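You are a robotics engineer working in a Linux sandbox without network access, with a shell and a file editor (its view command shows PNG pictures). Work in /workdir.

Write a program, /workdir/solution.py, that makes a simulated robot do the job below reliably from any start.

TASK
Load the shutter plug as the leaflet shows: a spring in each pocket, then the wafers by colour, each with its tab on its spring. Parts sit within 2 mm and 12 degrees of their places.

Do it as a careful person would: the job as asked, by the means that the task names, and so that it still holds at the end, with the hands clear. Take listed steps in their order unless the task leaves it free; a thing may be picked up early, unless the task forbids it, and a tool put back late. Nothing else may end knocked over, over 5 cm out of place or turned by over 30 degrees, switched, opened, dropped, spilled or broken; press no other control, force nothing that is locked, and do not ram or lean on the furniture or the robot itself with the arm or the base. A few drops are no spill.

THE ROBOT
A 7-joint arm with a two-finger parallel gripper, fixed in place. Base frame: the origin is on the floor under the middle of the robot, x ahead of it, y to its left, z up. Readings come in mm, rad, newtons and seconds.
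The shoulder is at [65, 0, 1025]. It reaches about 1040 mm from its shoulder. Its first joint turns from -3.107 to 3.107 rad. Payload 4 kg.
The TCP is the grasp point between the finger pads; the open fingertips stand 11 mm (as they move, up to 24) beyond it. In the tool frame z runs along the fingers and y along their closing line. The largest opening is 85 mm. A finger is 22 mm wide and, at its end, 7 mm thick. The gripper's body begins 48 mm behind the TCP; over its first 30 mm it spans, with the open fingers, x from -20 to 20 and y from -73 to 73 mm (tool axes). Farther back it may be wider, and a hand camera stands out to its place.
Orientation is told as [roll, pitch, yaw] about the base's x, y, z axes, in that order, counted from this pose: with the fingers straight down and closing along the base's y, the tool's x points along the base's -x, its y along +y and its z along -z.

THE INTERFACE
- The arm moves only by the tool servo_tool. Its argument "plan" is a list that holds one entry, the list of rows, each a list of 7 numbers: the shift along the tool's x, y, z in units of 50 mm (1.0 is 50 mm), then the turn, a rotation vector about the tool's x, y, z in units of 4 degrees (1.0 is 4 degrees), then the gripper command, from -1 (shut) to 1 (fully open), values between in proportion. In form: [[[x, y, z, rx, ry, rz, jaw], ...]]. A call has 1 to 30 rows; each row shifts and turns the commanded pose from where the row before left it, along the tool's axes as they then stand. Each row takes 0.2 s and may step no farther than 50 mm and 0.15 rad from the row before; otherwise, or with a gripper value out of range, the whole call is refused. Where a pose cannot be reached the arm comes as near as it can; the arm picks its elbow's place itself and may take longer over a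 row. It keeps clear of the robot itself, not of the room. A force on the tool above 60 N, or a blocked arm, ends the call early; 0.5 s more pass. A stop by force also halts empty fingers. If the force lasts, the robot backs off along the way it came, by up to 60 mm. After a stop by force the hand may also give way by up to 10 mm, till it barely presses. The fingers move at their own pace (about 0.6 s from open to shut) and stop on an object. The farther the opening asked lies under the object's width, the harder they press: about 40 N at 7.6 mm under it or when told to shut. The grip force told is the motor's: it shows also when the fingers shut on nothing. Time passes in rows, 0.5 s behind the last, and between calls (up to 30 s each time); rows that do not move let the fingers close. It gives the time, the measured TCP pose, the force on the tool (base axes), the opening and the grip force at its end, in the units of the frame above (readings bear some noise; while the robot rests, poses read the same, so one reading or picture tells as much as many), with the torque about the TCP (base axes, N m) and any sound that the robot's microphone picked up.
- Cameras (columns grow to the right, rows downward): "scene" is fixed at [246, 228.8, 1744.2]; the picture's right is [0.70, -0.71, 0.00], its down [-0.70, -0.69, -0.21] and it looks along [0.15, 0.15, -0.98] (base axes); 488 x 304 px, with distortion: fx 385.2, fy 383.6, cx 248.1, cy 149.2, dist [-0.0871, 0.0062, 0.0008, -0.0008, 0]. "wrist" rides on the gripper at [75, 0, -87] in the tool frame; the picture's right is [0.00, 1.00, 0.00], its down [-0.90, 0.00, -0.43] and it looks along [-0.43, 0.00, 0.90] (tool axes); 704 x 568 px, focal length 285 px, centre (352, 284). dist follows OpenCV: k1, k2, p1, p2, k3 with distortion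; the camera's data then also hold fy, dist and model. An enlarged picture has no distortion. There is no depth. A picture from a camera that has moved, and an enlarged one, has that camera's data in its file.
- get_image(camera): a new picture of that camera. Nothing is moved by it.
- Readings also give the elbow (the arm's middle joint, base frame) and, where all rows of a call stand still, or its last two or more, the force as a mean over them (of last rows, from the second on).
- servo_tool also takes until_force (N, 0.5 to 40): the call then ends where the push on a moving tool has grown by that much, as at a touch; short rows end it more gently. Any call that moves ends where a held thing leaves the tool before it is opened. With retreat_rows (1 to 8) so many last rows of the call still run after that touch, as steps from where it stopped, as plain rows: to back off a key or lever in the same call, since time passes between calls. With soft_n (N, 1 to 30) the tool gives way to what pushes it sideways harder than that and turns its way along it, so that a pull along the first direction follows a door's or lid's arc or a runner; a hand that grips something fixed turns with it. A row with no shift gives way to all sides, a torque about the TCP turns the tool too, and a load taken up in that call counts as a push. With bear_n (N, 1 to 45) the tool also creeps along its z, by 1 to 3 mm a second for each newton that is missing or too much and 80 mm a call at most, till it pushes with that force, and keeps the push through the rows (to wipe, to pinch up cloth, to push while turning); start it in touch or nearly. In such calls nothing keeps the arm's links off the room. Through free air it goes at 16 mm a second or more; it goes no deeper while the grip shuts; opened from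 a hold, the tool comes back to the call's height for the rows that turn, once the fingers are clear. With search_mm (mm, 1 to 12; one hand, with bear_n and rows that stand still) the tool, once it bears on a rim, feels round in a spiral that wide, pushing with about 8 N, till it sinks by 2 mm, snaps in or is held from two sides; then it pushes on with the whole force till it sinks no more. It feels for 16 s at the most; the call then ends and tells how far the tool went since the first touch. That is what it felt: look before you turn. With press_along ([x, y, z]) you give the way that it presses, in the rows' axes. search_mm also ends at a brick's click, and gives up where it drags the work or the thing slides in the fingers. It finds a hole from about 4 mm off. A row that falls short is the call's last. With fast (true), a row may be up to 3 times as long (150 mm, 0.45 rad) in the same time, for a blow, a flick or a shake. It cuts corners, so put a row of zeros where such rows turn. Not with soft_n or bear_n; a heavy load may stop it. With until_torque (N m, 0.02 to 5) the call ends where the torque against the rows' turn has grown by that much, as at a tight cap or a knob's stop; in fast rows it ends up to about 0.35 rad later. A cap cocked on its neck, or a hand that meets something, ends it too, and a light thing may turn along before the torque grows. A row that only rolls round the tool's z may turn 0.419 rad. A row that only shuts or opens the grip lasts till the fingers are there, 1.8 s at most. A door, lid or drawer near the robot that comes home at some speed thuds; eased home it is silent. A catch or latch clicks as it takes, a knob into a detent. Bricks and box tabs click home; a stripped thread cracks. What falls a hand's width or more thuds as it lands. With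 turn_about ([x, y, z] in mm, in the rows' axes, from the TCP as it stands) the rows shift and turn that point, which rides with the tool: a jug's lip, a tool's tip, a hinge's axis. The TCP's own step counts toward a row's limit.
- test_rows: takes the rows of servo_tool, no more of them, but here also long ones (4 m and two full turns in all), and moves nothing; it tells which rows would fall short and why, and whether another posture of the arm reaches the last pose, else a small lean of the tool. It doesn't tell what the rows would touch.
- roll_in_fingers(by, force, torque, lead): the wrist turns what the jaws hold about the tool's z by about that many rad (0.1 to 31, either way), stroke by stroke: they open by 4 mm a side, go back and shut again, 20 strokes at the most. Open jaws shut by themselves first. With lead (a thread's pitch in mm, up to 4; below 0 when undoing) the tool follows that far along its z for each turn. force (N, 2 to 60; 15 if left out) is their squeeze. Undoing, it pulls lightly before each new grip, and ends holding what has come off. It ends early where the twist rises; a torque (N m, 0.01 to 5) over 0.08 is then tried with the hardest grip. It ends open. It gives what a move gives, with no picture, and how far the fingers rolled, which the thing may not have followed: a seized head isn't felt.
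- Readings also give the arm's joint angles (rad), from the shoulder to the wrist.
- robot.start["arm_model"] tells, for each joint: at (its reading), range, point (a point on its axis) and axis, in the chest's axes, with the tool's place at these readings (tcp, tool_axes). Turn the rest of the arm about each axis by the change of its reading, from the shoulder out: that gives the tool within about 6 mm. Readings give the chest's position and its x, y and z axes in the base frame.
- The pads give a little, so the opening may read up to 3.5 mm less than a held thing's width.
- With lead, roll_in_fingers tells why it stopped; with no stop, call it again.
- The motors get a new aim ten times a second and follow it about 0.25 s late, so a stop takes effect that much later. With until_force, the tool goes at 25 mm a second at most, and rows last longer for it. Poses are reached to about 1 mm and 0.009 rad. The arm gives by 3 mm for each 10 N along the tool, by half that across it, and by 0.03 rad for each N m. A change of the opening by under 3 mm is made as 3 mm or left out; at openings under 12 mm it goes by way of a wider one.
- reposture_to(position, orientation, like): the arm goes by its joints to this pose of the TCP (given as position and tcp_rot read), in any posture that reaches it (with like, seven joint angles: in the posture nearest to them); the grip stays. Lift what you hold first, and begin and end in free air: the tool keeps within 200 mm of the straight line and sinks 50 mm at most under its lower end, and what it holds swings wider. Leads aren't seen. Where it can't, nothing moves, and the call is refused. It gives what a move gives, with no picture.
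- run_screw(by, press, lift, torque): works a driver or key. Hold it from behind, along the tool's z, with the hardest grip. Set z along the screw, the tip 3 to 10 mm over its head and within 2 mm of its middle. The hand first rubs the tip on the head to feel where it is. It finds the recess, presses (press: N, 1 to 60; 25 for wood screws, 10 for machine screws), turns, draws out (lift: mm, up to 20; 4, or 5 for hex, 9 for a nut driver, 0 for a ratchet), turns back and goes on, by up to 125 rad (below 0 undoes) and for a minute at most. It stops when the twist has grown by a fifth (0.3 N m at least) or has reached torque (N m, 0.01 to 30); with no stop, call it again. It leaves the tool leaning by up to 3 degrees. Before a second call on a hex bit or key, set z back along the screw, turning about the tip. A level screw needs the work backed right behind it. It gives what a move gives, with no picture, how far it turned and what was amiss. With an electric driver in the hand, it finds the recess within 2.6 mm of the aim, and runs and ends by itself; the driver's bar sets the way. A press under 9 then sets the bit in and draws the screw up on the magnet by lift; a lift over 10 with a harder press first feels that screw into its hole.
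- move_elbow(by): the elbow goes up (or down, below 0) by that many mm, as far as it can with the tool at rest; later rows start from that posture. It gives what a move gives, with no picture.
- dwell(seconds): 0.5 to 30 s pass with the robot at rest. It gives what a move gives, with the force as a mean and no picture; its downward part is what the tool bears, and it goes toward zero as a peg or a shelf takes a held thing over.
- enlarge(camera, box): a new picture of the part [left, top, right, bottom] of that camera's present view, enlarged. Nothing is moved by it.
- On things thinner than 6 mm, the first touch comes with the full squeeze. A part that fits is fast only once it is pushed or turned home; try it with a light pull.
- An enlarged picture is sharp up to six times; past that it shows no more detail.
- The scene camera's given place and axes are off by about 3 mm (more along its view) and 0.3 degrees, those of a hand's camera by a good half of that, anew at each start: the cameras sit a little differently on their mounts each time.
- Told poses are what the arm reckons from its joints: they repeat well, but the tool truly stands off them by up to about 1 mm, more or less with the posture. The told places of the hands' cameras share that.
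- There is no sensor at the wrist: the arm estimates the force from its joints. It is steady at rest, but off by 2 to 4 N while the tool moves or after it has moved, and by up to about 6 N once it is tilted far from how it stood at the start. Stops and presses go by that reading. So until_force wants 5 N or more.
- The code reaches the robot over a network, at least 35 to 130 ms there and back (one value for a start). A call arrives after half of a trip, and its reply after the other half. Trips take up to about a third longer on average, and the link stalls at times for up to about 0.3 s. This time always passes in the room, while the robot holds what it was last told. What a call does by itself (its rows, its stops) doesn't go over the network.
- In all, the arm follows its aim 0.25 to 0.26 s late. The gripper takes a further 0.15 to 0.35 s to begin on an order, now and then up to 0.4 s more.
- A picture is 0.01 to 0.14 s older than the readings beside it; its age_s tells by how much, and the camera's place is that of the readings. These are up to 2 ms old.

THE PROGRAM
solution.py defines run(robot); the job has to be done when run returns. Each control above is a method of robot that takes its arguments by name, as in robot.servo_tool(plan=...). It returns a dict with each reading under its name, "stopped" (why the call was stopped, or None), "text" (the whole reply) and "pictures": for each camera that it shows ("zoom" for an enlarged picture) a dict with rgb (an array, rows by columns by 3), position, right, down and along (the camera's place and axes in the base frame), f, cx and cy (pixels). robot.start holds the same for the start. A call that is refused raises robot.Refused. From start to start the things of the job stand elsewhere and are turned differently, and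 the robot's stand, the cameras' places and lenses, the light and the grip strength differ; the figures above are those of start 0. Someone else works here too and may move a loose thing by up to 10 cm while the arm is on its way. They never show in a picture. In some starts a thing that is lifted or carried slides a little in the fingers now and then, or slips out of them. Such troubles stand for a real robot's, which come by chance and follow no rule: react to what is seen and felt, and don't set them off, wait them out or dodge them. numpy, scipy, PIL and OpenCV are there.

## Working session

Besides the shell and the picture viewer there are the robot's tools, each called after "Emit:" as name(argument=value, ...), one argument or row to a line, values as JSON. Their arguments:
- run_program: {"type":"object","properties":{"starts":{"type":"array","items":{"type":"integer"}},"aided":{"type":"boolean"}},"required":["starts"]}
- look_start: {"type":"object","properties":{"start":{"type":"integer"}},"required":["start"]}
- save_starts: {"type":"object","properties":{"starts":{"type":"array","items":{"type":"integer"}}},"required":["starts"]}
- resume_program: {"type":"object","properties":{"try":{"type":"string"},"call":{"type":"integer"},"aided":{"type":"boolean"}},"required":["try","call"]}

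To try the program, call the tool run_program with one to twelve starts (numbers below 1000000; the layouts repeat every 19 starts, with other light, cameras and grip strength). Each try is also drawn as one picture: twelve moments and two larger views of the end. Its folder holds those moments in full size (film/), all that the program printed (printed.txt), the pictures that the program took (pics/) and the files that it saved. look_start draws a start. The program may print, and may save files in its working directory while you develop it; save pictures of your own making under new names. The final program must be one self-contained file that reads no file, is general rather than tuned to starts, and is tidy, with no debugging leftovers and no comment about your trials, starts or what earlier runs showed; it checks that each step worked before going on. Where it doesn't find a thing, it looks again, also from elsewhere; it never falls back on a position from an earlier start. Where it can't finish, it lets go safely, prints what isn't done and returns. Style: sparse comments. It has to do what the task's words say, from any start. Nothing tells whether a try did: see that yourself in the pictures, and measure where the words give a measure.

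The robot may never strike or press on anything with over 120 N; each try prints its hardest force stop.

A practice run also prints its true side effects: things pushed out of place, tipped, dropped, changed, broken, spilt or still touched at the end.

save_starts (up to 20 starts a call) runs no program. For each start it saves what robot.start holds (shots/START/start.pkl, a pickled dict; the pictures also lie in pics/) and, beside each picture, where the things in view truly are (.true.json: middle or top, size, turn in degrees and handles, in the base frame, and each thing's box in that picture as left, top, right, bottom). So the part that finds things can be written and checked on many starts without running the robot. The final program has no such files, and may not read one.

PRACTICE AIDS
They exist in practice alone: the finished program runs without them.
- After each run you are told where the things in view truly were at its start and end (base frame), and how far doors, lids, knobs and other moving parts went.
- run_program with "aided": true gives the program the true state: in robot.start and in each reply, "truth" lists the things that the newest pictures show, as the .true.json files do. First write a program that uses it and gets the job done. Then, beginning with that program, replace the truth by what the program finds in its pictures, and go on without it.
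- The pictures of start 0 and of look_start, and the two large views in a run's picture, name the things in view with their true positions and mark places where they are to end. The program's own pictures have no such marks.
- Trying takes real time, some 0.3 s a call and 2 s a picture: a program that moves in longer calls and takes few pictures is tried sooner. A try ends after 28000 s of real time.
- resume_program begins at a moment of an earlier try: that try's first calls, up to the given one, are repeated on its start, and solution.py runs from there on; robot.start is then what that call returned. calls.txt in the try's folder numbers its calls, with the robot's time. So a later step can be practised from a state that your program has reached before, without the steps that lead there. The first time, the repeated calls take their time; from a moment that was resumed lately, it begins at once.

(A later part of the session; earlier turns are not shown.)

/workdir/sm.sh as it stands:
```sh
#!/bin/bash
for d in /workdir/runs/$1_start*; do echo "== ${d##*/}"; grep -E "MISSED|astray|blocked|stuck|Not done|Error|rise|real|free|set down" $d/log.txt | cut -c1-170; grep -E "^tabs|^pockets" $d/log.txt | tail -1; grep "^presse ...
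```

Emit:
run_program(
  starts=[10,2,8,13,5,14,16,11],
)

```text
start 10: the program ran to its end; ended at 650 s after 404 calls; force stops 0; side effects: lp spring0 on the floor; picture: runs/026_start10/film.png
truly, at the start (base frame, mm): brass wafer middle [593.0, 293.0, 763.0], turned -42.0 degrees; spring holder middle [354.0, 488.0, 750.0], turned -45.0 degrees
truly, at the end (base frame, mm): 
CRASH

start 2: the program ran to its end; ended at 515 s after 311 calls; force stops 0; side effects: none; picture: runs/026_start2/film.png
truly, at the start (base frame, mm): brass wafer middle [642.0, 374.0, 763.0], turned -68.0 degrees; steel wafer middle [662.0, 322.0, 763.0], turned -68.0 degrees; steel wafer middle [652.0, 348.0, 763.0], turned -68.0 degrees; brass wafer middle [631.0, 400.0, 763.0], turned -68.0 degrees
truly, at the end (base frame, mm): wafer spring middle [507.0, 459.0, 778.0], turned 136.0 degrees; copper wafer middle [683.0, 270.0, 763.0], turned -68.0 degrees; brass wafer middle [642.0, 374.0, 763.0], turned -68.0 degrees; wafer spring middle [500.0, 443.0, 778.0], turned 2.0 degrees; steel wafer middle [496.0, 457.0, 778.0], turned 137.0 degrees; wafer spring middle [498.0, 468.0, 778.0], turned -115.0 degrees; steel wafer middle [493.0, 463.0, 779.0], turned -46.0 degrees; wafer spring middle [488.0, 477.0, 778.0], turned -176.0 degrees; copper wafer middle [484.0, 473.0, 778.0], turned -45.0 degrees; wafer spring middle [491.0, 452.0, 778.0], turned 44.0 degrees; brass wafer middle [487.0, 466.0, 778.0], turned 135.0 degrees; shutter plug middle [495.0, 460.0, 776.0], turned -45.0 degrees; spring holder middle [354.0, 559.0, 750.0], turned -45.0 degrees; wafer holder middle [656.0, 334.0, 749.0], turned -68.0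 degrees; leaflet middle [759.0, 594.0, 873.0], turned -24.0 degrees

start 8: the program ran to its end; ended at 749 s after 460 calls; force stops 0; side effects: none; picture: runs/026_start8/film.png
truly, at the start (base frame, mm): spring holder middle [388.0, 405.0, 750.0], turned -34.0 degrees
truly, at the end (base frame, mm): wafer spring middle [525.0, 512.0, 778.0], turned 118.0 degrees; copper wafer middle [538.0, 489.0, 778.0], turned -45.0 degrees; wafer spring middle [537.0, 478.0, 778.0], turned -33.0 degrees; brass wafer middle [541.0, 482.0, 778.0], turned 135.0 degrees; wafer spring middle [534.0, 503.0, 778.0], turned -66.0 degrees; steel wafer middle [532.0, 492.0, 779.0], turned 135.0 degrees; wafer spring middle [543.0, 494.0, 778.0], turned 92.0 degrees; steel wafer middle [529.0, 498.0, 778.0], turned -45.0 degrees; wafer spring middle [518.0, 496.0, 778.0], turned 161.0 degrees; copper wafer middle [520.0, 507.0, 778.0], turned -45.0 degrees; wafer spring middle [527.0, 487.0, 778.0], turned 30.0 degrees; brass wafer middle [523.0, 501.0, 779.0], turned 135.0 degrees; shutter plug middle [531.0, 495.0, 776.0], turned -45.0 degrees; wafer holder middle [552.0, 331.0, 749.0], turned -13.0 degrees; leaflet middle [622.0, 702.0, 873.0], turned -55.0 degrees; spring holder middle [384.0, 408.0, 750.0], turned -35.0 degrees

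start 13: the program ran to its end; ended at 474 s after 289 calls; force stops 0; side effects: none; picture: runs/026_start13/film.png
truly, at the start (base frame, mm): brass wafer middle [558.0, 290.0, 763.0], turned -76.0 degrees; steel wafer middle [572.0, 236.0, 763.0], turned -76.0 degrees; steel wafer middle [565.0, 263.0, 763.0], turned -76.0 degrees; copper wafer middle [578.0, 208.0, 763.0], turned -76.0 degrees; brass wafer middle [551.0, 317.0, 763.0], turned -76.0 degrees; spring holder middle [283.0, 488.0, 750.0], turned -45.0 degrees; shutter plug middle [424.0, 389.0, 776.0], turned -45.0 degrees; leaflet middle [611.0, 517.0, 873.0], turned -48.0 degrees
truly, at the end (base frame, mm): wafer spring middle [411.0, 391.0, 778.0], turned 53.0 degrees; copper wafer middle [585.0, 181.0, 763.0], turned -76.0 degrees; wafer spring middle [436.0, 388.0, 778.0], turned 99.0 degrees; brass wafer middle [558.0, 289.0, 763.0], turned -76.0 degrees; wafer spring middle [429.0, 372.0, 778.0], turned -60.0 degrees; steel wafer middle [571.0, 235.0, 763.0], turned -76.0 degrees; wafer spring middle [427.0, 397.0, 778.0], turned 178.0 degrees; steel wafer middle [420.0, 391.0, 791.0], turned -47.0 degrees; wafer spring middle [421.0, 382.0, 778.0], turned 155.0 degrees; copper wafer middle [413.0, 402.0, 778.0], turned -45.0 degrees; wafer spring middle [418.0, 407.0, 778.0], turned 3.0 degrees; brass wafer middle [416.0, 395.0, 778.0], turned 135.0 degrees; shutter plug middle [424.0, 389.0, 776.0], turned -45.0 degrees; leaflet middle [611.0, 517.0, 873.0], turned -48.0 degrees; spring holder middle [283.0, 488.0, 750.0], turned -45.0 degrees; wafer holder middle [567.0, 248.0, 749.0], turned -76.0 degrees

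start 5: the program ran to its end; ended at 818 s after 499 calls; force stops 0; side effects: none; picture: runs/026_start5/film.png
truly, at the start (base frame, mm): wafer spring middle [367.0, 575.0, 746.0], turned -89.0 degrees; copper wafer middle [696.0, 278.0, 763.0], turned -23.0 degrees; brass wafer middle [593.0, 322.0, 763.0], turned -23.0 degrees; wafer spring middle [478.0, 631.0, 746.0], turned 155.0 degrees; steel wafer middle [645.0, 300.0, 763.0], turned -23.0 degrees; steel wafer middle [619.0, 311.0, 763.0], turned -23.0 degrees; copper wafer middle [671.0, 289.0, 763.0], turned -23.0 degrees; brass wafer middle [568.0, 333.0, 763.0], turned -23.0 degrees; wafer holder middle [632.0, 305.0, 749.0], turned -23.0 degrees; shutter plug middle [566.0, 460.0, 776.0], turned -45.0 degrees; spring holder middle [424.0, 559.0, 750.0], turned -45.0 degrees
truly, at the end (base frame, mm): wafer spring middle [567.0, 469.0, 778.0], turned -8.0 degrees; copper wafer middle [572.0, 455.0, 778.0], turned -45.0 degrees; wafer spring middle [561.0, 454.0, 778.0], turned 180.0 degrees; brass wafer middle [574.0, 449.0, 778.0], turned 135.0 degrees; wafer spring middle [577.0, 460.0, 778.0], turned 151.0 degrees; steel wafer middle [565.0, 458.0, 779.0], turned 135.0 degrees; wafer spring middle [570.0, 444.0, 778.0], turned -120.0 degrees; steel wafer middle [562.0, 465.0, 778.0], turned -45.0 degrees; wafer spring middle [558.0, 478.0, 778.0], turned 20.0 degrees; copper wafer middle [553.0, 474.0, 778.0], turned -45.0 degrees; wafer spring middle [551.0, 463.0, 778.0], turned 180.0 degrees; brass wafer middle [556.0, 467.0, 778.0], turned 135.0 degrees; shutter plug middle [564.0, 461.0, 776.0], turned -45.0 degrees; wafer holder middle [630.0, 305.0, 749.0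], turned -23.0 degrees; spring holder middle [424.0, 559.0, 750.0], turned -45.0 degrees; leaflet middle [748.0, 660.0, 873.0], turned -43.0 degrees

start 14: the program ran to its end; ended at 398 s after 234 calls; force stops 0; side effects: lp spring1 on the floor; picture: runs/026_start14/film.png
truly, at the start (base frame, mm): brass wafer middle [379.0, 256.0, 763.0], turned -29.0 degrees; spring holder middle [319.0, 456.0, 750.0], turned -45.0 degrees; shutter plug middle [460.0, 354.0, 776.0], turned -45.0 degrees; wafer holder middle [440.0, 221.0, 749.0], turned -29.0 degrees
truly, at the end (base frame, mm): wafer holder middle [440.0, 221.0, 749.0], turned -29.0 degrees
CRASH

start 16: the program ran to its end; ended at 1071 s after 651 calls; force stops 0; side effects: none; picture: runs/026_start16/film.png
truly, at the start (base frame, mm): wafer spring middle [291.0, 619.0, 746.0], turned 119.0 degrees; copper wafer middle [715.0, 322.0, 763.0], turned -43.0 degrees; wafer spring middle [268.0, 589.0, 746.0], turned 127.0 degrees; brass wafer middle [634.0, 398.0, 763.0], turned -43.0 degrees; steel wafer middle [674.0, 360.0, 763.0], turned -43.0 degrees; steel wafer middle [654.0, 379.0, 763.0], turned -43.0 degrees; copper wafer middle [695.0, 341.0, 763.0], turned -43.0 degrees; brass wafer middle [613.0, 417.0, 763.0], turned -43.0 degrees; shutter plug middle [460.0, 424.0, 776.0], turned -45.0 degrees; spring holder middle [309.0, 372.0, 750.0], turned -41.0 degrees; wafer holder middle [663.0, 369.0, 749.0], turned -43.0 degrees; leaflet middle [543.0, 692.0, 873.0], turned -43.0 degrees
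truly, at the end (base frame, mm): wafer spring middle [471.0, 424.0, 778.0], turned 120.0 degrees; copper wafer middle [467.0, 419.0, 779.0], turned -45.0 degrees; wafer spring middle [447.0, 426.0, 778.0], turned 105.0 degrees; brass wafer middle [469.0, 413.0, 778.0], turned 135.0 degrees; wafer spring middle [456.0, 417.0, 778.0], turned 93.0 degrees; steel wafer middle [460.0, 422.0, 779.0], turned 135.0 degrees; wafer spring middle [462.0, 433.0, 778.0], turned -90.0 degrees; steel wafer middle [458.0, 428.0, 778.0], turned -45.0 degrees; wafer spring middle [453.0, 442.0, 778.0], turned -100.0 degrees; copper wafer middle [449.0, 437.0, 778.0], turned -45.0 degrees; wafer spring middle [465.0, 408.0, 778.0], turned -90.0 degrees; brass wafer middle [451.0, 431.0, 778.0], turned 135.0 degrees; shutter plug middle [459.0, 425.0, 776.0], turned -45.0 degrees; spring holder middle [309.0, 372.0, 750.0], turned -41.0 degrees; wafer holder middle [663.0, 369.0, 749.0], turned -43.0 degrees; leaflet middle [543.0, 692.0, 873.0], turned -43.0 degrees

start 11: the program ran to its end; ended at 279 s after 172 calls; force stops 0; side effects: none; picture: runs/026_start11/film.png
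truly, at the start (base frame, mm): copper wafer middle [522.0, 134.0, 763.0], turned -18.0 degrees; spring holder middle [283.0, 488.0, 750.0], turned -45.0 degrees
truly, at the end (base frame, mm): brass wafer middle [415.0, 168.0, 763.0], turned -18.0 degrees; steel wafer middle [468.0, 151.0, 763.0], turned -18.0 degrees; steel wafer middle [442.0, 160.0, 763.0], turned -18.0 degrees; copper wafer middle [495.0, 143.0, 763.0], turned -18.0 degrees; brass wafer middle [388.0, 177.0, 763.0], turned -18.0 degrees; wafer holder middle [455.0, 154.0, 749.0], turned -18.0 degrees; shutter plug middle [425.0, 389.0, 776.0], turned -45.0 degrees; spring holder middle [283.0, 488.0, 750.0], turned -45.0 degrees
CRASH
```

```bash
cd /workdir; ./sm.sh 026 | cut -c1-140; for s in 10 14 11; do grep -A16 Traceback runs/026_start$s/log.txt | grep -E "File|Error|Refused|Missed" | tail -5 | cut -c1-200; done
```

```text
== 026_start10
MISSED stopped in row 5: the held thing left the tool; the commanded pose is now the measured one [307.8 464.9 841.8] 0.0
free [ -0. -95. -36.] -44.818732557007635
set down [-0.3  -0.11 -0.07]
MISSED the fingers do not hold the part [441.3 309.4 761.2] 0.0
astray [225.7  87.5 855.9] [224.84  86.39 841.36] [-0.625, 0.576, -1.538, 2.531, 0.862, 0.803, -0.803] [-1.1, 1.3, 0.1]
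MISSED the arm did not get there [226.1  88.1 870.8] 14.0
astray [226.8  88.9 910.2] [226.1   88.13 895.76] [-0.86, 0.571, -1.854, 2.414, 0.656, 1.019, -0.644] [-1.6, -0.1, -0.9]
Not done: the arm did not get there
astray [ 229.4   90.5 1039.4] [ 228.36   89.5  1024.56] [-1.068, 0.606, -2.253, 2.08, 0.459, 1.487, -0.541] [0.7, 0.2, 0.0]
real time 427.3473834991455
pockets 0.9808743169398907 [ 0.39  0.32  0.25  0.3   0.31 -0.83] [ 0.68  0.57  0.56  0.64  0.64 -0.11]

== 026_start11
   STOP 248.4 stopped in row 2: the arm was blocked (arm near the robot's body); the commanded pose is now the measured one [135.9, 223.0, 8
MISSED stopped in row 2: the arm was blocked (arm near the robot's body); the commanded pose is now the measured one [135.9 223.  841.4] 14.
astray [191.4 149.  841.7] [176.83 153.31 841.  ] [-0.058, 0.384, -1.121, 2.531, 0.702, 0.55, -0.874] [0.2, -2.8, 0.2]
MISSED the arm did not get there [206.1 145.1 841.9] 14.1
astray [220.1 141.1 866.8] [206.11 145.11 866.9 ] [-0.328, 0.367, -1.283, 2.445, 0.583, 0.674, -0.627] [-0.8, -1.0, 0.0]
Not done: the arm did not get there
astray [250.1 133.2 967.4] [235.24 137.2  966.9 ] [-0.92, 0.365, -1.84, 2.187, 0.398, 1.091, -0.347] [-1.1, 0.1, -1.3]
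real time 176.03270602226257
pockets 0.9972677595628415 [ 0.21  0.3   0.2   0.21  0.23 -0.8 ] [ 0.33  0.48  0.62  0.67  0.41 -0.08]

== 026_start13
stuck 9.843808245013747
stuck 9.94380824501377
stuck 9.743808245013724
Not done: a wafer sticks in its slot
real time 308.51785922050476
tabs [1.57 1.26 0.4  0.42 0.39 0.4 ]
1.0 0.7 10.2 
== 026_start14
free [-60. -95. -36.] 135.17489391022053
MISSED the fingers do not hold the part [258.1 462.8 766. ] 0.0
free [-60. -95. -36.] 135.17489391022053
set down [0.25 0.33 0.39]
MISSED the fingers do not hold the part [337.4 341.9 761.3] 0.0
astray [181.9 138.9 861.6] [181.39 139.11 842.07] [-0.202, 0.234, -1.189, 2.529, 0.414, 0.564, -0.546] [-0.5, -1.9, 1.6]
MISSED the arm did not get there [182.1 139.1 880.9] 13.9
astray [182.4 139.  924.9] [182.11 139.06 905.87] [-0.929, 0.279, -1.963, 2.389, 0.335, 0.89, -0.478] [0.8, 0.6, 2.1]
Not done: the arm did not get there
astray [ 183.9  138.7 1063.9] [ 183.18  138.89 1044.57] [-1.086, 0.461, -2.377, 2.023, 0.314, 1.468, -0.592] [0.7, -1.3, 1.4]
real time 239.13349390029907
pockets 0.953551912568306 [ 0.28  0.11  0.29  0.32  0.27 -0.77] [ 0.31  0.54  0.61  0.88  0.51 -0.13]

== 026_start16
free [ 60. -95. -36.] -45.00388746148276
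set down [-0.13  0.03 -0.07]
MISSED the fingers do not hold the part [448.5 302.2 761.7] 0.0
   STOP 378.0 stopped in row 9: the arm was blocked (arm near the robot's body); the commanded pose is now the measured one [98.9, 406.3, 90
MISSED stopped in row 9: the arm was blocked (arm near the robot's body); the commanded pose is now the measured one [ 98.9 406.3 905. ] 14.
free [ 60. -95. -36.] -45.00388746148276
set down [ 0.67 -0.07 -0.07]
MISSED stopped in row 10: the held thing left the tool; the commanded pose is now the measured one [427.3 322.6 790.7] 0.0
free [ 60. -95. -36.] -45.00388746148276
set down [-0.08  0.15  0.33]
set down [0.23 1.17 0.29]
real time 672.8422565460205
tabs [1.53 1.5  1.29 1.28 1.52 1.83]
0.8 0.9 0.4 0.9 -0.2 0.9 
== 026_start2
Not done: a wafer sticks in its slot
real time 337.3683109283447
tabs [1.62 1.38 1.42 0.28 0.34 0.41]
0.9 0.5 0.8 1.7 
== 026_start5
free [  -0. -110.  -36.] 134.9674398188024
set down [ 0.36  1.67 -0.1 ]
free [  -0. -110.  -36.] 134.9674398188024
set down [0.64 1.57 0.  ]
free [  -0. -110.  -36.] 134.9674398188024
set down [0.44 0.98 0.2 ]
free [  -0. -110.  -36.] 134.9674398188024
set down [ 1.12  2.23 -0.1 ]
stuck 3.2598261071786965
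stuck 3.2595501081616476
real time 516.8327851295471
tabs [1.45 1.3  1.3  1.09 1.47 1.73]
0.4 1.1 0.8 0.5 0.1 0.4 
== 026_start8
rise 17.124752549121922
free [-20. -80. -36.] 134.96643538110828
set down [0.82 1.86 0.09]
free [ -0. -80. -36.] 134.96643538110828
rise 16.67048508799064
set down [-0.19  0.37  1.07]
real time 489.2418394088745
tabs [1.49 1.38 1.3  1.16 1.51 1.82]
1.4 -0.2 0.3 0.6 0.9 0.5 
  File "solution.py", line 1124, in run
  File "solution.py", line 1099, in run
  File "solution.py", line 527, in go
    raise Missed('the arm did not get there')
<run_path>.Missed: the arm did not get there
  File "solution.py", line 1124, in run
  File "solution.py", line 1099, in run
  File "solution.py", line 527, in go
    raise Missed('the arm did not get there')
<run_path>.Missed: the arm did not get there
  File "solution.py", line 1124, in run
  File "solution.py", line 1099, in run
  File "solution.py", line 527, in go
    raise Missed('the arm did not get there')
<run_path>.Missed: the arm did not get there
```

```bash
cd /workdir && cat build.sh sm.sh dv.py && cat src/a_head.py src/c_arm.py
```

```text
#!/bin/bash
cd /workdir
if [ "$1" = final ]; then cat src/a_head.py src/b_see.py src/c_arm.py src/d_job.py | grep -v '#D$' > solution.py
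else cat src/a_head.py src/b_see.py src/c_arm.py src/d_job.py $1 src/z_dev.py > solution.py; fi
python3 -m py_compile solution.py && wc -l solution.py
#!/bin/bash
for d in /workdir/runs/$1_start*; do echo "== ${d##*/}"; grep -E "MISSED|astray|blocked|stuck|Not done|Error|rise|real|free|set down" $d/log.txt | cut -c1-170; grep -E "^tabs|^pockets" $d/log.txt | tail -1; grep "^pressed" $d/log.txt | awk '{printf "%.1f ", $2}'; echo; done
import sys
from ld import *
def view(f):
    import importlib
    d=load(f[:-4]+'.pkl'); d['rgb']=cv2.imread(f[:-4]+'.png')[...,::-1]; return d
if __name__=='__main__':
    # run pattern cols w h scale
    r,pat,cols,w,h,s=sys.argv[1:7]; fs=sorted(f for p in pat.split(',') for f in glob.glob(f'/workdir/runs/{r}/v*_{p}.png'))
    a,b=(int(sys.argv[7]),int(sys.argv[8])) if len(sys.argv)>7 else (0,999)
    fs=[f for f in fs if a<=int(f.split('/')[-1][1:4])<=b]
    mont([lab(crop(cv2.imread(f),int(w),int(h),float(s)),f.split('/')[-2].split('start')[1]+':'+f.split('/')[-1][1:-4][:12]) for f in fs],'/tmp/a.png',int(cols))
"""Loads the shutter plug: six springs into the pockets, then six wafers by colour."""
import cv2
import numpy as np
from scipy.ndimage import distance_transform_edt, gaussian_filter1d, map_coordinates
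from scipy.optimize import least_squares
from scipy.spatial.transform import Rotation as Rot

FLIP = np.diag([-1.0, 1.0, -1.0])
UP = np.array([0.0, 0.0, 1.0])
CAM_AT = np.array([75.1, 0.0, -87.9])
CAM_AXES = np.array([[0, 1, 0], [-0.9025, 0, -0.4307], [-0.4307, 0, 0.9025]]).T
TIP = 24.0


def rz(deg):
    return Rot.from_euler('z', deg, degrees=True).as_matrix()


def down(yaw, lean=0.0):
    return rz(yaw) @ FLIP @ Rot.from_euler('y', lean, degrees=True).as_matrix()


def wrap(deg):
    return (deg + 180) % 360 - 180


def unit(v):
    return v / np.linalg.norm(v, axis=-1, keepdims=True)


def blur(img, sigma):
    return cv2.GaussianBlur(img, (0, 0), sigma)


class View:
    """A picture with its camera's place."""

    def __init__(self, pic, at, axes):
        self.rgb = pic['rgb'].astype(np.float32)
        self.grey = self.rgb.mean(2)
        self.f = np.array([pic['f'], pic.get('fy', pic['f'])])
        self.c = np.array([pic['cx'], pic['cy']]) - 0.5
        self.at, self.axes = np.asarray(at, float), axes

    def px(self, points):
        q = (np.asarray(points) - self.at) @ self.axes
        return self.c + self.f * q[..., :2] / np.maximum(q[..., 2:], 1e-3)

    def ray(self, uv):
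        return self.axes @ np.append((np.asarray(uv) - self.c) / self.f, 1.0)

    def lift(self, point, z):
        """The point at height z on the line of sight through the given one."""
        return self.at + (point - self.at) * (z - self.at[2]) / (point[2] - self.at[2])

    def sample(self, points, img=None):
        uv = self.px(points).astype(np.float32)
        return cv2.remap(self.rgb if img is None else img, uv[..., 0], uv[..., 1], cv2.INTER_LINEAR,
                         borderMode=cv2.BORDER_REPLICATE)

    def inside(self, points, margin=0):
        uv = self.px(points)
        return ((uv >= margin) & (uv < np.array(self.grey.shape[::-1]) - 1 - margin)).all(-1)


def edge_offsets(img, uv, normal, span):
    """Where brightness rises most steeply along each normal, and how steeply."""
    t = np.arange(-span, span + 0.01, 0.5)
    line = uv[:, None] + normal[:, None] * t[None, :, None]
    side = normal[:, None, ::-1] * [-1, 1]
    profile = np.mean([map_coordinates(img, (line + k * side).T[::-1], order=1, mode='nearest').T
                       for k in (-2, -1, 0, 1, 2)], axis=0)
    rise = gaussian_filter1d(profile, 2, axis=1, order=1, mode='nearest') * 2
    k, i = np.clip(rise.argmax(1), 1, len(t) - 2), np.arange(len(uv))
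    a, b, c = rise[i, k - 1], rise[i, k], rise[i, k + 1]
    return t[k] + 0.5 * np.clip(0.5 * (a - c) / np.minimum(a - 2 * b + c, -1e-9), -1, 1), b


def fit_edges(view, model, x, reach, stiff=0.0, light=None):
    """Fits model(x) -> (edge points, steps toward their bright side); x[:3] is a shift.

    Returns x and the share of the points that lie on an edge.
    """
    img = np.log((view.grey if light is None else light) + 12)

    def shown(x):
        points, steps = model(x)
        uv = view.px(points)
        return uv, unit(view.px(points + 0.02 * steps) - uv)

    x = np.array(x, float)
    if reach:
        gy, gx = (np.clip(g, -0.04, 0.04) for g in np.gradient(blur(img, 2.5)))
        uv, normal = shown(x)
        shifts = np.mgrid[-reach:reach + 1:3, -reach:reach + 1:3].reshape(2, -1).T
        u, v = np.clip(uv.round().astype(int) + shifts[:, None], 0, np.array(img.shape[::-1]) - 1).T
        best = shifts[(gx[v, u].T @ normal[:, 0] + gy[v, u].T @ normal[:, 1]).argmax()]
        depth = (model(x)[0].mean(0) - view.at) @ view.axes[:, 2]
        x[:3] += view.axes[:, :2] @ (best / view.f) * depth
    start = x.copy()
    for span in (9, 5, 3):
        uv, normal = shown(x)
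        off, rise = edge_offsets(img, uv, normal, span)
        seen = (rise > 0.015) & view.inside(model(x)[0], 3)
        if seen.sum() < 12:
            return x, 0.0
        goal = uv + normal * off[:, None]
        misfit = lambda x: ((view.px(model(x)[0]) - goal) * normal).sum(1)[seen]
        x = least_squares(lambda x: np.append(misfit(x), stiff * (x - start)), x, loss='cauchy', f_scale=0.7).x
    return x, float((abs(misfit(x)) < 1.2).sum() / len(seen))


def find_mount(pic):
    """The hand camera's true place in the tool frame, from the side faces of the shut fingers."""
    rows = []
    for s in (-1, 1):
        rows += [(s * 5.7, z, -s, 0) for z in np.arange(-11, 6, 0.5)]
        rows += [(s * 5.7, z, s, 0) for z in np.arange(14, 20, 0.5)]
        rows += [(s * y, -13.35, 0, 1) for y in np.arange(1.6, 5.3, 0.2)]
        rows += [(s * y, 20.7, 0, 1) for y in np.arange(0.02, 0.5, 0.025)]
    rows = np.array(rows)
    points, steps = np.insert(rows[:, :2], 0, 11, axis=1), np.insert(rows[:, 2:], 0, 0, axis=1)
    model = lambda x: (points * [1, 1 + x[3] / 5.7, 1] + x[:3], steps)
    view = View(pic, CAM_AT, CAM_AXES)
    x, share = max((fit_edges(view, model, [-d / 2, 0, d, 0], 90) for d in (0, -3, 3)), key=lambda fit: fit[1])
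    return CAM_AT - x[:3], share


PITCH, PLUG_R, POCKET_Y, AXIS_HEIGHT, SPRING_TOP = 6.5, 11.0, 7.8, 36.0, 10.2


def side_of(slot):
    return 1 if slot % 2 == 0 else -1


def slot_edges(slots):
    """Rims of the slots and pockets in the plug's frame: x from the blue end, y to the first pocket."""
    rows = []
    for slot in slots:
        x, s = (slot - 2.5) * PITCH, side_of(slot)
        for y in np.arange(-5.5, 5.3, 0.5):
            rows.append((x - s * 1.3, s * y, -s, 0))
            if abs(y) > 3.9:
                rows.append((x + s * 1.3, s * y, s, 0))
        rows += [(x + d, -s * 6.05, 0, -s) for d in (-0.7, -0.35, 0, 0.35, 0.7)]
        for a in np.radians(np.arange(-130, 131, 10)):
            rows.append((x + 2.3 * np.sin(a), s * (POCKET_Y + 2.3 * np.cos(a)), np.sin(a), s * np.cos(a)))
    x, y, nx, ny = np.array(rows).T
    z = np.sqrt(PLUG_R ** 2 - y ** 2)
    return np.stack([x, y, z], 1), np.stack([nx, ny, -ny * y / z], 1)


def fit_plug(view, centre, yaw, reach, slots=range(6), stiff=0.0):
    points, steps = slot_edges(slots)
    facing = (unit(points * [0, 1, 1]) * unit((view.at - centre) @ rz(yaw))).sum(1) > 0.3
    points, steps = points[facing], steps[facing]
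    x, share = fit_edges(view, lambda x: (points @ rz(x[3]).T + x[:3], steps @ rz(x[3]).T), [*centre, yaw], reach,
                         stiff * np.array([0, 0, 1, 1]))
    return x[:3], x[3], share


SHOULDER, HAND, REACH = np.array([65.0, 0, 1025]), 309.5, 722.0


def azimuth(point):
    return np.degrees(np.arctan2(point[1], point[0] - 60))


def stretch(p, R):
    """How far the wrist is from the shoulder, with the tool at this pose."""
    return np.linalg.norm(p - HAND * R[:, 2] - SHOULDER)


def within_reach(p, R, reach=REACH):
    """The place p, drawn in toward the robot as far as the arm needs."""
    wrist = p - HAND * R[:, 2] - SHOULDER
    excess = np.hypot(*wrist[:2]) - np.sqrt(reach ** 2 - wrist[2] ** 2)
    return p - max(excess, 0) * unit(wrist * [1, 1, 0])


def jaw_for(gap):
    return gap / 42.5 - 1


class Missed(Exception):
    """A step did not work; it may be tried again."""


class Arm:
    """Moves the tool, keeps track of the commanded pose and takes pictures."""

    def __init__(self, robot):
        self.robot, self.mount, self.jaw = robot, CAM_AT, 1.0
        self.read(robot.start, sync=True)
        self.wide = robot.get_image(camera='wrist')['pictures']['wrist']

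    def read(self, reply, sync=False):
        self.reply, self.gap = reply, reply['finger_gap']
        self.p = np.array(reply['position'], float)
        self.R = Rot.from_euler('xyz', reply['tcp_rot']).as_matrix() @ FLIP
        if sync or reply['stopped']:
            self.aim_p, self.aim_R = self.p.copy(), self.R.copy()

    def at(self, offset):
        return self.p + self.R @ np.asarray(offset, float)

    def yaw(self):
        return np.degrees(np.arctan2(-self.aim_R[0, 1], self.aim_R[1, 1]))

    def row(self, shift=(0, 0, 0), turn=(0, 0, 0)):
        shift, turn = np.round(shift, 1), np.round(turn, 1)
        self.aim_p = self.aim_p + self.aim_R @ shift
        self.aim_R = self.aim_R @ Rot.from_rotvec(turn, degrees=True).as_matrix()
        return [float(v) for v in (*(shift / 50), *(turn / 4), self.jaw)]

    def send(self, rows, hold=2):
        rows = rows + [self.row()] * hold
        for k in range(0, len(rows), 30):
            self.read(self.robot.servo_tool(plan=[rows[k:k + 30]]))
            if self.reply['stopped']:
                raise Missed(self.reply['stopped'])

    def path(self, p, yaw=None, lean=0.0):
        p0, R0 = self.aim_p, self.aim_R
        turn, tilt = 0.0, np.zeros(3)
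        if yaw is not None:
            # Turn the way round that keeps the last joint in its range.
            wrist = np.degrees(self.reply['joint angles'][6]) - 180 + azimuth(p0)
            now = wrist + wrap(self.yaw() - wrist)
            turn = azimuth(p) - 180 + wrap(yaw - azimuth(p) + 180) - now
            tilt = Rot.from_matrix(R0.T @ down(now, lean)).as_rotvec(degrees=True)
        count = int(np.ceil(max(1, np.linalg.norm(p - p0) / 45, np.hypot(turn, np.linalg.norm(tilt)) / 8)))
        rows = []
        for f in np.arange(1, count + 1) / count:
            R = rz(turn * f) @ R0 @ Rot.from_rotvec(tilt * f, degrees=True).as_matrix()
            rows.append(self.row(self.aim_R.T @ (p0 + (p - p0) * f - self.aim_p),
                                 Rot.from_matrix(self.aim_R.T @ R).as_rotvec(degrees=True)))
        return rows

    def go(self, p, yaw=None, lean=0.0, over=None):
        """Moves through free air: straight, or up, across at no less than the height over, and down."""
        p, rows = np.asarray(p, float), []
        if over is not None:
            top = max(over, min(max(self.aim_p[2], p[2]), over + 170))
            if top - self.aim_p[2] > 2:
                rows += self.path(within_reach(np.append(self.aim_p[:2], top), self.aim_R)) + [self.row()]
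            if top - p[2] > 2:
                rows += self.path(within_reach(np.append(p[:2], top), down(yaw, lean)), yaw, lean) + [self.row()]
                yaw = None
        for _ in range(3):
            self.send(rows + self.path(p, yaw, lean), 2)
            rows = []
            if self.astray():
                self.send([], 5)
            if self.astray():
                log('astray', self.p, self.aim_p, self.reply['joint angles'], self.reply['contact_force'])  #D
                self.send(self.path(self.p))
                raise Missed('the arm did not get there')
            off = self.R.T @ (self.p - self.aim_p)
            twist = Rot.from_matrix(self.aim_R.T @ self.R).as_rotvec()
            self.aim_p = self.aim_p + self.R @ (off - off.clip(-0.5, 0.5))
            self.aim_R = self.aim_R @ Rot.from_rotvec(twist - twist.clip(-0.0045, 0.0045)).as_matrix()
            if np.linalg.norm(self.p - p) < 1.6:
                break

    def astray(self):
        return np.linalg.norm(self.p - self.aim_p) > 4 or Rot.from_matrix(self.aim_R.T @ self.R).magnitude() > 0.03

    def shift(self, x, y, z, step=3, hold=2):
        """A slow move by whole millimetres along the tool's axes; gives how far it fell short."""
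        before, way = self.p, np.array([x, y, z], float)
        count = int(np.ceil(abs(way).max() / step))
        marks = np.round(way * np.arange(count + 1)[:, None] / count)
        self.send([self.row(d) for d in np.diff(marks, axis=0)], hold)
        return way - self.R.T @ (self.p - before)

    def align(self, offset, goal):
        """Brings a point of the tool to the goal, level with it to a tenth of a millimetre.

        The motors take whole millimetres, so the rest is made by a short rise with the tool tilted.
        """
        before = self.p
        self.send([self.row((0.5, 0.5, 0.5))], 3)
        rows = [self.row(np.where(self.R.T @ (self.p - before) > 0.5, 0.2, -0.2))]
        for _ in range(3):
            miss = self.R.T @ (goal - self.at(offset))
            if not rows and abs(miss[:2]).max() < 0.25 and abs(miss[2]) < 0.75:
                break
            whole = np.round(miss)
            tilt = np.round(2 * np.degrees((miss - whole)[:2] / 10)) / 2
            turn = np.array([tilt[1], -tilt[0], 0])
            rows += [self.row((0, 0, -4)), self.row(turn=turn), self.row((0, 0, -10)), self.row(turn=-turn),
                     self.row(whole * [1, 1, 0]), self.row((0, 0, 10)), self.row((0, 0, 4 + whole[2]))]
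            self.send(rows, 3)
            rows = []
        self.aim_p = self.p.copy()

    def lower(self, *steps):
        """Goes on along the fingers step by step; False as soon as something holds the tool up."""
        short = 0.0
        for step in steps:
            short += self.shift(0, 0, step)[2]
            log('lower', step, round(short, 1), self.p, self.reply['contact_force'])  #D
            if short > 1.3:
                return False
        return True

    def touch(self, step, most):
        """Goes on by equal steps, most mm at most, till something holds the tool up; then eases off."""
        short, length = 0.0, np.linalg.norm(step)
        for _ in range(int(most / length)):
            short += self.shift(*step) @ step / length
            log('touch', round(short, 1), self.p, self.reply['contact_force'])  #D
            if short > 1.2:
                return self.send(self.path(self.p))
        raise Missed('nothing was touched')

    def grip(self, gap):
        self.jaw = jaw_for(gap)
        self.send([], 6)

    def look(self, point=None, width=118):
        """A picture from the hand camera; with a point, enlarged round it."""
        if point is None:
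            pic = self.robot.get_image(camera='wrist')['pictures']['wrist']
        else:
            pic = self.zoom(self.R.T @ (point - self.p), width)
        return View(pic, self.at(self.mount), self.R @ CAM_AXES)

    def zoom(self, offset, width):
        size = np.array(self.wide['rgb'].shape[1::-1])
        box = np.round(width * size / size[0])
        corner = np.clip(np.round(View(self.wide, self.mount, CAM_AXES).px(offset) - box / 2), 0, size - box)
        reply = self.robot.enlarge(camera='wrist', box=[int(v) for v in (*corner, *(corner + box))])
        return reply['pictures']['zoom']
```

```bash
cd /workdir && cat src/b_see.py
```

```text
class Map:
    """A picture laid flat on the level plane through centre; its axes are turned by yaw."""

    def __init__(self, view, centre, yaw, half, res):
        self.centre, self.axes, self.res = np.array(centre, float), rz(yaw)[:, :2], res
        self.mid = np.round(np.broadcast_to(half, 2) / res)
        cols, rows = np.meshgrid(np.arange(2 * self.mid[0] + 1), np.arange(2 * self.mid[1] + 1))
        self.points = self.place(np.stack([cols, rows], -1))
        shrink = res * view.f[0] / np.linalg.norm(self.centre - view.at)
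        self.rgb = view.sample(self.points, blur(view.rgb, 0.4 * shrink) if shrink > 1.3 else None)
        self.grey = self.rgb.mean(2)
        self.seen = view.inside(self.points)

    def place(self, cell):
        return self.centre + (np.asarray(cell) - self.mid) * self.res @ self.axes.T

    def away(self, point):
        return np.linalg.norm((self.points - point)[..., :2], axis=-1)

    def disc(self, width):
        return cv2.getStructuringElement(cv2.MORPH_ELLIPSE, (int(width / self.res) | 1,) * 2)


def warmth(rgb):
    return np.log((rgb[..., 0] + 4) / (rgb[..., 2] + 4))


def peaks(score, least, apart, most=40):
    """Local maxima as (score, [column, row]), the best first."""
    score, found = score.copy(), []
    while len(found) < most:
        _, top, _, cell = cv2.minMaxLoc(score)
        if top < least:
            break
        found.append((top, np.array(cell, float)))
        cv2.circle(score, cell, int(apart), -1e9, -1)
    return found


def turned(shape, deg, half, res):
    """A square template of shape(x, y), turned by deg."""
    t = np.arange(-round(half / res), round(half / res) + 1) * res
    x, y = np.meshgrid(t, t)
    c, s = np.cos(np.radians(deg)), np.sin(np.radians(deg))
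    return shape(c * x + s * y, c * y - s * x).astype(np.float32)


def best_turn(img, shape, angles, half, res, allowed=None):
    """(score, cell, angle) where the turned template answers most strongly."""
    best = (-np.inf, None, None)
    for deg in angles:
        score = cv2.filter2D(img, -1, turned(shape, deg, half, res), borderType=cv2.BORDER_REPLICATE)
        _, top, _, cell = cv2.minMaxLoc(score, None if allowed is None else allowed.astype(np.uint8))
        if top > best[0]:
            best = (top, np.array(cell, float), deg)
    return best


def contrast(inner, outer):
    """A template that gives the mean over inner less the mean over the rest of outer."""
    rest = outer & ~inner
    return inner / inner.sum() - rest / rest.sum()


def blue_spots(view, bench):
    """Places that may be the plug's blue end, the nearest to the robot first."""
    flat = Map(view, np.append(view.at[:2], bench + 45), 0, 450, 1.5)
    blue = (warmth(flat.rgb) < -0.55) & (flat.rgb[..., 2] > 45) & flat.seen
    count, _, stats, cells = cv2.connectedComponentsWithStats(blue.astype(np.uint8))
    spots = [flat.place(cells[k]) for k in range(1, count) if 40 < stats[k, cv2.CC_STAT_AREA] * flat.res ** 2 < 600]
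    return sorted(spots, key=np.linalg.norm)


def slot_pattern(x, y):
    holes = np.zeros(x.shape, bool)
    for slot in range(6):
        dx = x - (slot - 2.5) * PITCH
        holes |= (abs(dx) < 1.3) & (abs(y) < 6) | (np.hypot(dx, y - side_of(slot) * POCKET_Y) < 2.3)
    return contrast(holes, (abs(x) < 21) & (abs(y) < 10.5))


def rough_plug(view, ring):
    """Centre and yaw of the slot pattern beside the blue end."""
    flat = Map(view, ring, 0, 60, 0.4)
    _, cell, yaw = best_turn(-np.log(flat.grey + 12), slot_pattern, range(0, 180, 3), 24, flat.res,
                             abs(flat.away(ring) - 26) < 10)
    centre = flat.place(cell)
    if (centre - ring) @ rz(yaw)[:, 0] < 0:
        yaw -= 180
    return centre - 9 * UP, yaw


class Wood:
    """Tells the bench top from the things on it by its colour."""

    def __init__(self, rgb):
        warm = warmth(rgb)
        wood = warm > np.percentile(warm, 70) - 0.2
        self.warm, self.level = np.median(warm[wood]), np.median(rgb.mean(-1)[wood])

    def other(self, flat):
        rgb = blur(flat.rgb, 0.8)
        return ((warmth(rgb) < self.warm - 0.27) | (rgb.mean(2) < 0.4 * self.level)) & flat.seen

    def dark(self, flat):
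        return self.other(flat) & (flat.grey < 0.85 * self.level)

    def paper(self, flat):
        return (warmth(flat.rgb) < self.warm - 0.2) & (flat.grey > 1.15 * self.level) & flat.seen


def glints(flat, wood):
    """How much fine bright wire there is round each cell."""
    blue = flat.rgb[..., 2]
    wire = cv2.morphologyEx(blur(blue, 0.6), cv2.MORPH_TOPHAT, flat.disc(1.7)) / wood.level
    return blur(wire, 1.3 / flat.res)


def spring_spots(view, bench, wood):
    """(score, place) of what may be springs on the bench."""
    middle = view.lift(view.at + view.ray(np.array(view.grey.shape[::-1]) / 2), bench + 8)
    flat = Map(view, middle, 0, 0.68 * (view.at[2] - bench) * 704 / view.f[0], 0.33)
    paper, other = wood.paper(flat), wood.other(flat)
    spots = []
    for score, cell in peaks(glints(flat, wood) * view.inside(flat.points, 8), 0.04, 10 / flat.res, 25):
        near = (flat.away(flat.place(cell)) < 35) & flat.seen
        if paper[near].mean() < 0.08 and other[near].mean() < 0.85:
            spots.append((score, flat.place(cell)))
    return spots


def ring_at(view, near, reach):
    """Centre of the coil seen end-on at the height of near, and how clearly it shows."""
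    flat = Map(view, near, 0, reach + 4, 0.08)
    img = np.log(blur(flat.rgb[..., 2], 0.8) + 12)
    shape = lambda x, y: contrast(abs(np.hypot(x, y) - 1.8) < 0.27, abs(np.hypot(x, y) - 1.8) < 0.85)
    _, cell, _ = best_turn(img, shape, [0], 2.8, flat.res, flat.away(near) < reach)
    a = np.radians(np.arange(0, 360, 10))
    band = lambda *radii: np.mean([map_coordinates(img, cell[::-1, None] + r / flat.res * np.array(
        [np.sin(a), np.cos(a)]), order=1) for r in radii], axis=0)
    rise = band(1.65, 1.8, 1.95) - (band(0.9, 1.1) + band(2.4, 2.6)) / 2
    return flat.place(cell), np.percentile(rise, 25)


def coil_at(view, near, reach, wood):
    """Centre and yaw of a spring that lies on its side, and how clearly it shows."""
    flat = Map(view, near, 0, reach + 9, 0.15)
    blue = flat.rgb[..., 2]
    wire = np.minimum(cv2.morphologyEx(blur(blue, 0.6), cv2.MORPH_TOPHAT, flat.disc(1.7)) / wood.level, 0.2)
    shape = lambda x, y: contrast((abs(x) < 5.5) & (abs(y) < 2.1), (abs(x) < 7.5) & (abs(y) < 4.1))
    score, cell, yaw = best_turn(wire, shape, range(0, 180, 3), 8.6, flat.res, flat.away(near) < reach)
    return flat.place(cell), yaw, score


def spring_at(view, floor, reach, wood):
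    """(middle of its top, None) of a standing spring, (middle, yaw) of a lying one, or None."""
    top, clear = ring_at(view, floor + SPRING_TOP * UP, reach)
    middle, yaw, score = coil_at(view, floor + 2 * UP, reach, wood)
    log('ring', top, round(clear, 2), 'coil', middle, yaw, round(score, 3))  #D
    if clear > 0.3:
        return top, None
    return (middle, yaw) if score > 0.06 else None


def height_of(view, point, other_view, other_point):
    """The height at which two lines of sight pass each other."""
    rays = np.array([point - view.at, other_view.at - other_point]).T
    return (view.at + rays[:, 0] * np.linalg.lstsq(rays, other_view.at - view.at, rcond=None)[0][0])[2]


def pocket_shine(view, top):
    """How bright a ring in a pocket's mouth is beside the plug round it."""
    flat = Map(view, top, 0, 8, 0.1)
    img = np.log(flat.grey + 12)
    a = np.radians(np.arange(0, 360, 10))
    cells = np.mgrid[-8:9, -8:9].reshape(2, -1, 1) + flat.mid[0] + 1.8 / flat.res * np.array([[np.sin(a)], [np.cos(a)]])
    return np.percentile(map_coordinates(img, cells, order=1), 25, axis=1).max() - np.median(img)


def room_map(flat, things):
    """Gives the distance of points from the nearest thing in a map; below 0 inside one."""
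    room = flat.res * (distance_transform_edt(~things) - distance_transform_edt(things))
    if not things.any():
        room[:] = 99
    cell = lambda points: ((points - flat.centre) @ flat.axes / flat.res + flat.mid)[..., ::-1].T
    return lambda points: map_coordinates(room, cell(np.atleast_2d(points)), order=1, mode='nearest')


def leaflet_area(flat, wood):
    """The part of a map that the standing leaflet covers."""
    paper = cv2.morphologyEx(wood.paper(flat).astype(np.uint8), cv2.MORPH_OPEN, flat.disc(14))
    area = np.zeros_like(paper)
    paper[flat.points[..., :2] @ unit(flat.centre[:2]) < np.linalg.norm(flat.centre[:2])] = 0
    if paper.any():
        cv2.fillConvexPoly(area, cv2.convexHull(cv2.findNonZero(paper)), 1)
    return area > 0


RACK_HEIGHT, RACK_PITCH, WAFER_TOP = 19.0, 28.0, 34.0


def rack_shape(x, y):
    ends = contrast((abs(abs(x) - 76) < 10) & (abs(y) < 18), (abs(abs(x) - 81) < 15) & (abs(y) < 28))
    return (ends + contrast((abs(x) < 86) & (abs(y) < 18), (abs(x) < 96) & (abs(y) < 28))) / 2


def find_rack(view, near, wood):
    """Centre of the top and yaw of the long dark wafer rack, or None."""
    flat = Map(view, near, 0, 330, 2.0)
    dark = cv2.morphologyEx(wood.dark(flat).astype(np.uint8), cv2.MORPH_CLOSE, flat.disc(18)).astype(np.float32)
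    on_bench = blur((flat.seen & ~wood.other(flat)).astype(np.float32), 60 / flat.res) > 0.4
    _, cell, yaw = best_turn(dark, rack_shape, range(0, 180, 4), 101, flat.res, on_bench)
    score, cell, yaw = best_turn(dark, rack_shape, np.arange(yaw - 3, yaw + 3.1), 101, flat.res,
                                 flat.away(flat.place(cell)) < 15)
    return (flat.place(cell), yaw, score) if score > 0.62 else None


def metal_of(rgb, neutral):
    """Names a wafer's colour, given a grey thing's colour in the same light."""
    r, g, b = np.log((np.asarray(rgb) + 3) / (np.asarray(neutral) + 3))
    if r - b < 0.35:
        return 'steel'
    return 'copper' if r - g > 0.45 * (r - b) else 'brass'


def wafer_from_above(view, near, yaw):
    """The wafer that stands in the rack near a place: (top's middle, yaw, side of its tab, metal) or None."""
    flat = Map(view, near, yaw, 20, 0.2)
    neutral = np.median(flat.rgb[flat.away(near) < 10], axis=0)
    bright = np.log((flat.rgb + 8) / (neutral + 8)).max(2).clip(0, 0.4)
    shape = lambda x, y: contrast((abs(x) < 1) & (abs(y) < 7), (abs(x) < 2.2) & (abs(y) < 8.3))
    score, cell, turn = best_turn(bright, shape, range(-12, 13, 2), 9, flat.res,
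                                  (blur(bright, 4 / flat.res) < 0.15) & (flat.away(near) < 10))
    if score < 0.15:
        return None
    rows = [(s, y, -s, 0) for s in (-1, 1) for y in np.arange(-6.5, 6.6, 0.5)]
    rows = np.array(rows + [(x, s * 7.0, 0, -s) for s in (-1, 1) for x in np.arange(-0.6, 0.61, 0.15)])
    points, steps = np.insert(rows[:, :2], 2, -1.5, axis=1), np.insert(rows[:, 2:], 2, 0, axis=1)
    x, share = fit_edges(view, lambda x: (points @ rz(x[3]).T + x[:3], steps @ rz(x[3]).T),
                         [*flat.place(cell), yaw + turn], 0, np.array([0, 0, 30, 0]), view.rgb.max(2))
    if share < 0.3:
        return None
    centre, yaw = x[:3], x[3]
    # The tab shifts the outline toward one edge of the rack.
    probes = np.array([[(u, s * 17.6, RACK_HEIGHT - WAFER_TOP) for u in range(-8, 9)] for s in (1, -1)])
    probes = probes @ rz(yaw).T + centre
    beyond = abs(np.median(warmth(view.sample(probes)), axis=1) - warmth(neutral)) > 0.25
    tab = np.sign((np.where(beyond, 1, -1) * view.inside(probes).all(1)) @ [1, -1])
    top = Map(view, centre, yaw, (0.6, 6.6), 0.1).rgb.reshape(-1, 3)
    top = np.median(top[np.argsort(top.max(1))[:len(top) // 2]], axis=0)
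    return centre - tab * 1.3 * rz(yaw)[:, 1], yaw, tab, metal_of(top, neutral), dict(score=score, share=share, top=top, neutral=neutral)


def wafer_from_side(view, top, R, reach):
    """Fits a standing wafer seen edge-on, R's x pointing to the camera; gives its top's middle and the share."""
    rows = [(x, s, 0.3, 0, -s) for s in (-1, 1) for x in np.arange(-5, 5.1, 0.5)]
    rows = np.array(rows + [(s * 5.7, y, 1.2, -s, 0) for s in (-1, 1) for y in np.arange(-0.6, 0.61, 0.06)])
    points, steps = rows[:, :3] @ R.T, rows[:, 3:] @ R[:, :2].T
    found, share = fit_edges(view, lambda x: (points + view.lift(x, top[2]), steps), top, reach, 0.01, view.rgb.max(2))
    return view.lift(found, top[2]), share


def tab_shine(view, tops):
    """How bright each spring's middle is beside the plug: dark in an open coil, bright under a tab."""
    shift = np.median([ring_at(view, top, 1.6)[0] - top for top in tops], axis=0)
    plug = np.median(Map(view, np.mean(tops, axis=0), 0, 10, 0.3).grey)
    return [np.percentile(Map(view, top + shift, 0, 0.9, 0.1).rgb.max(2), 65) / plug for top in tops]
```

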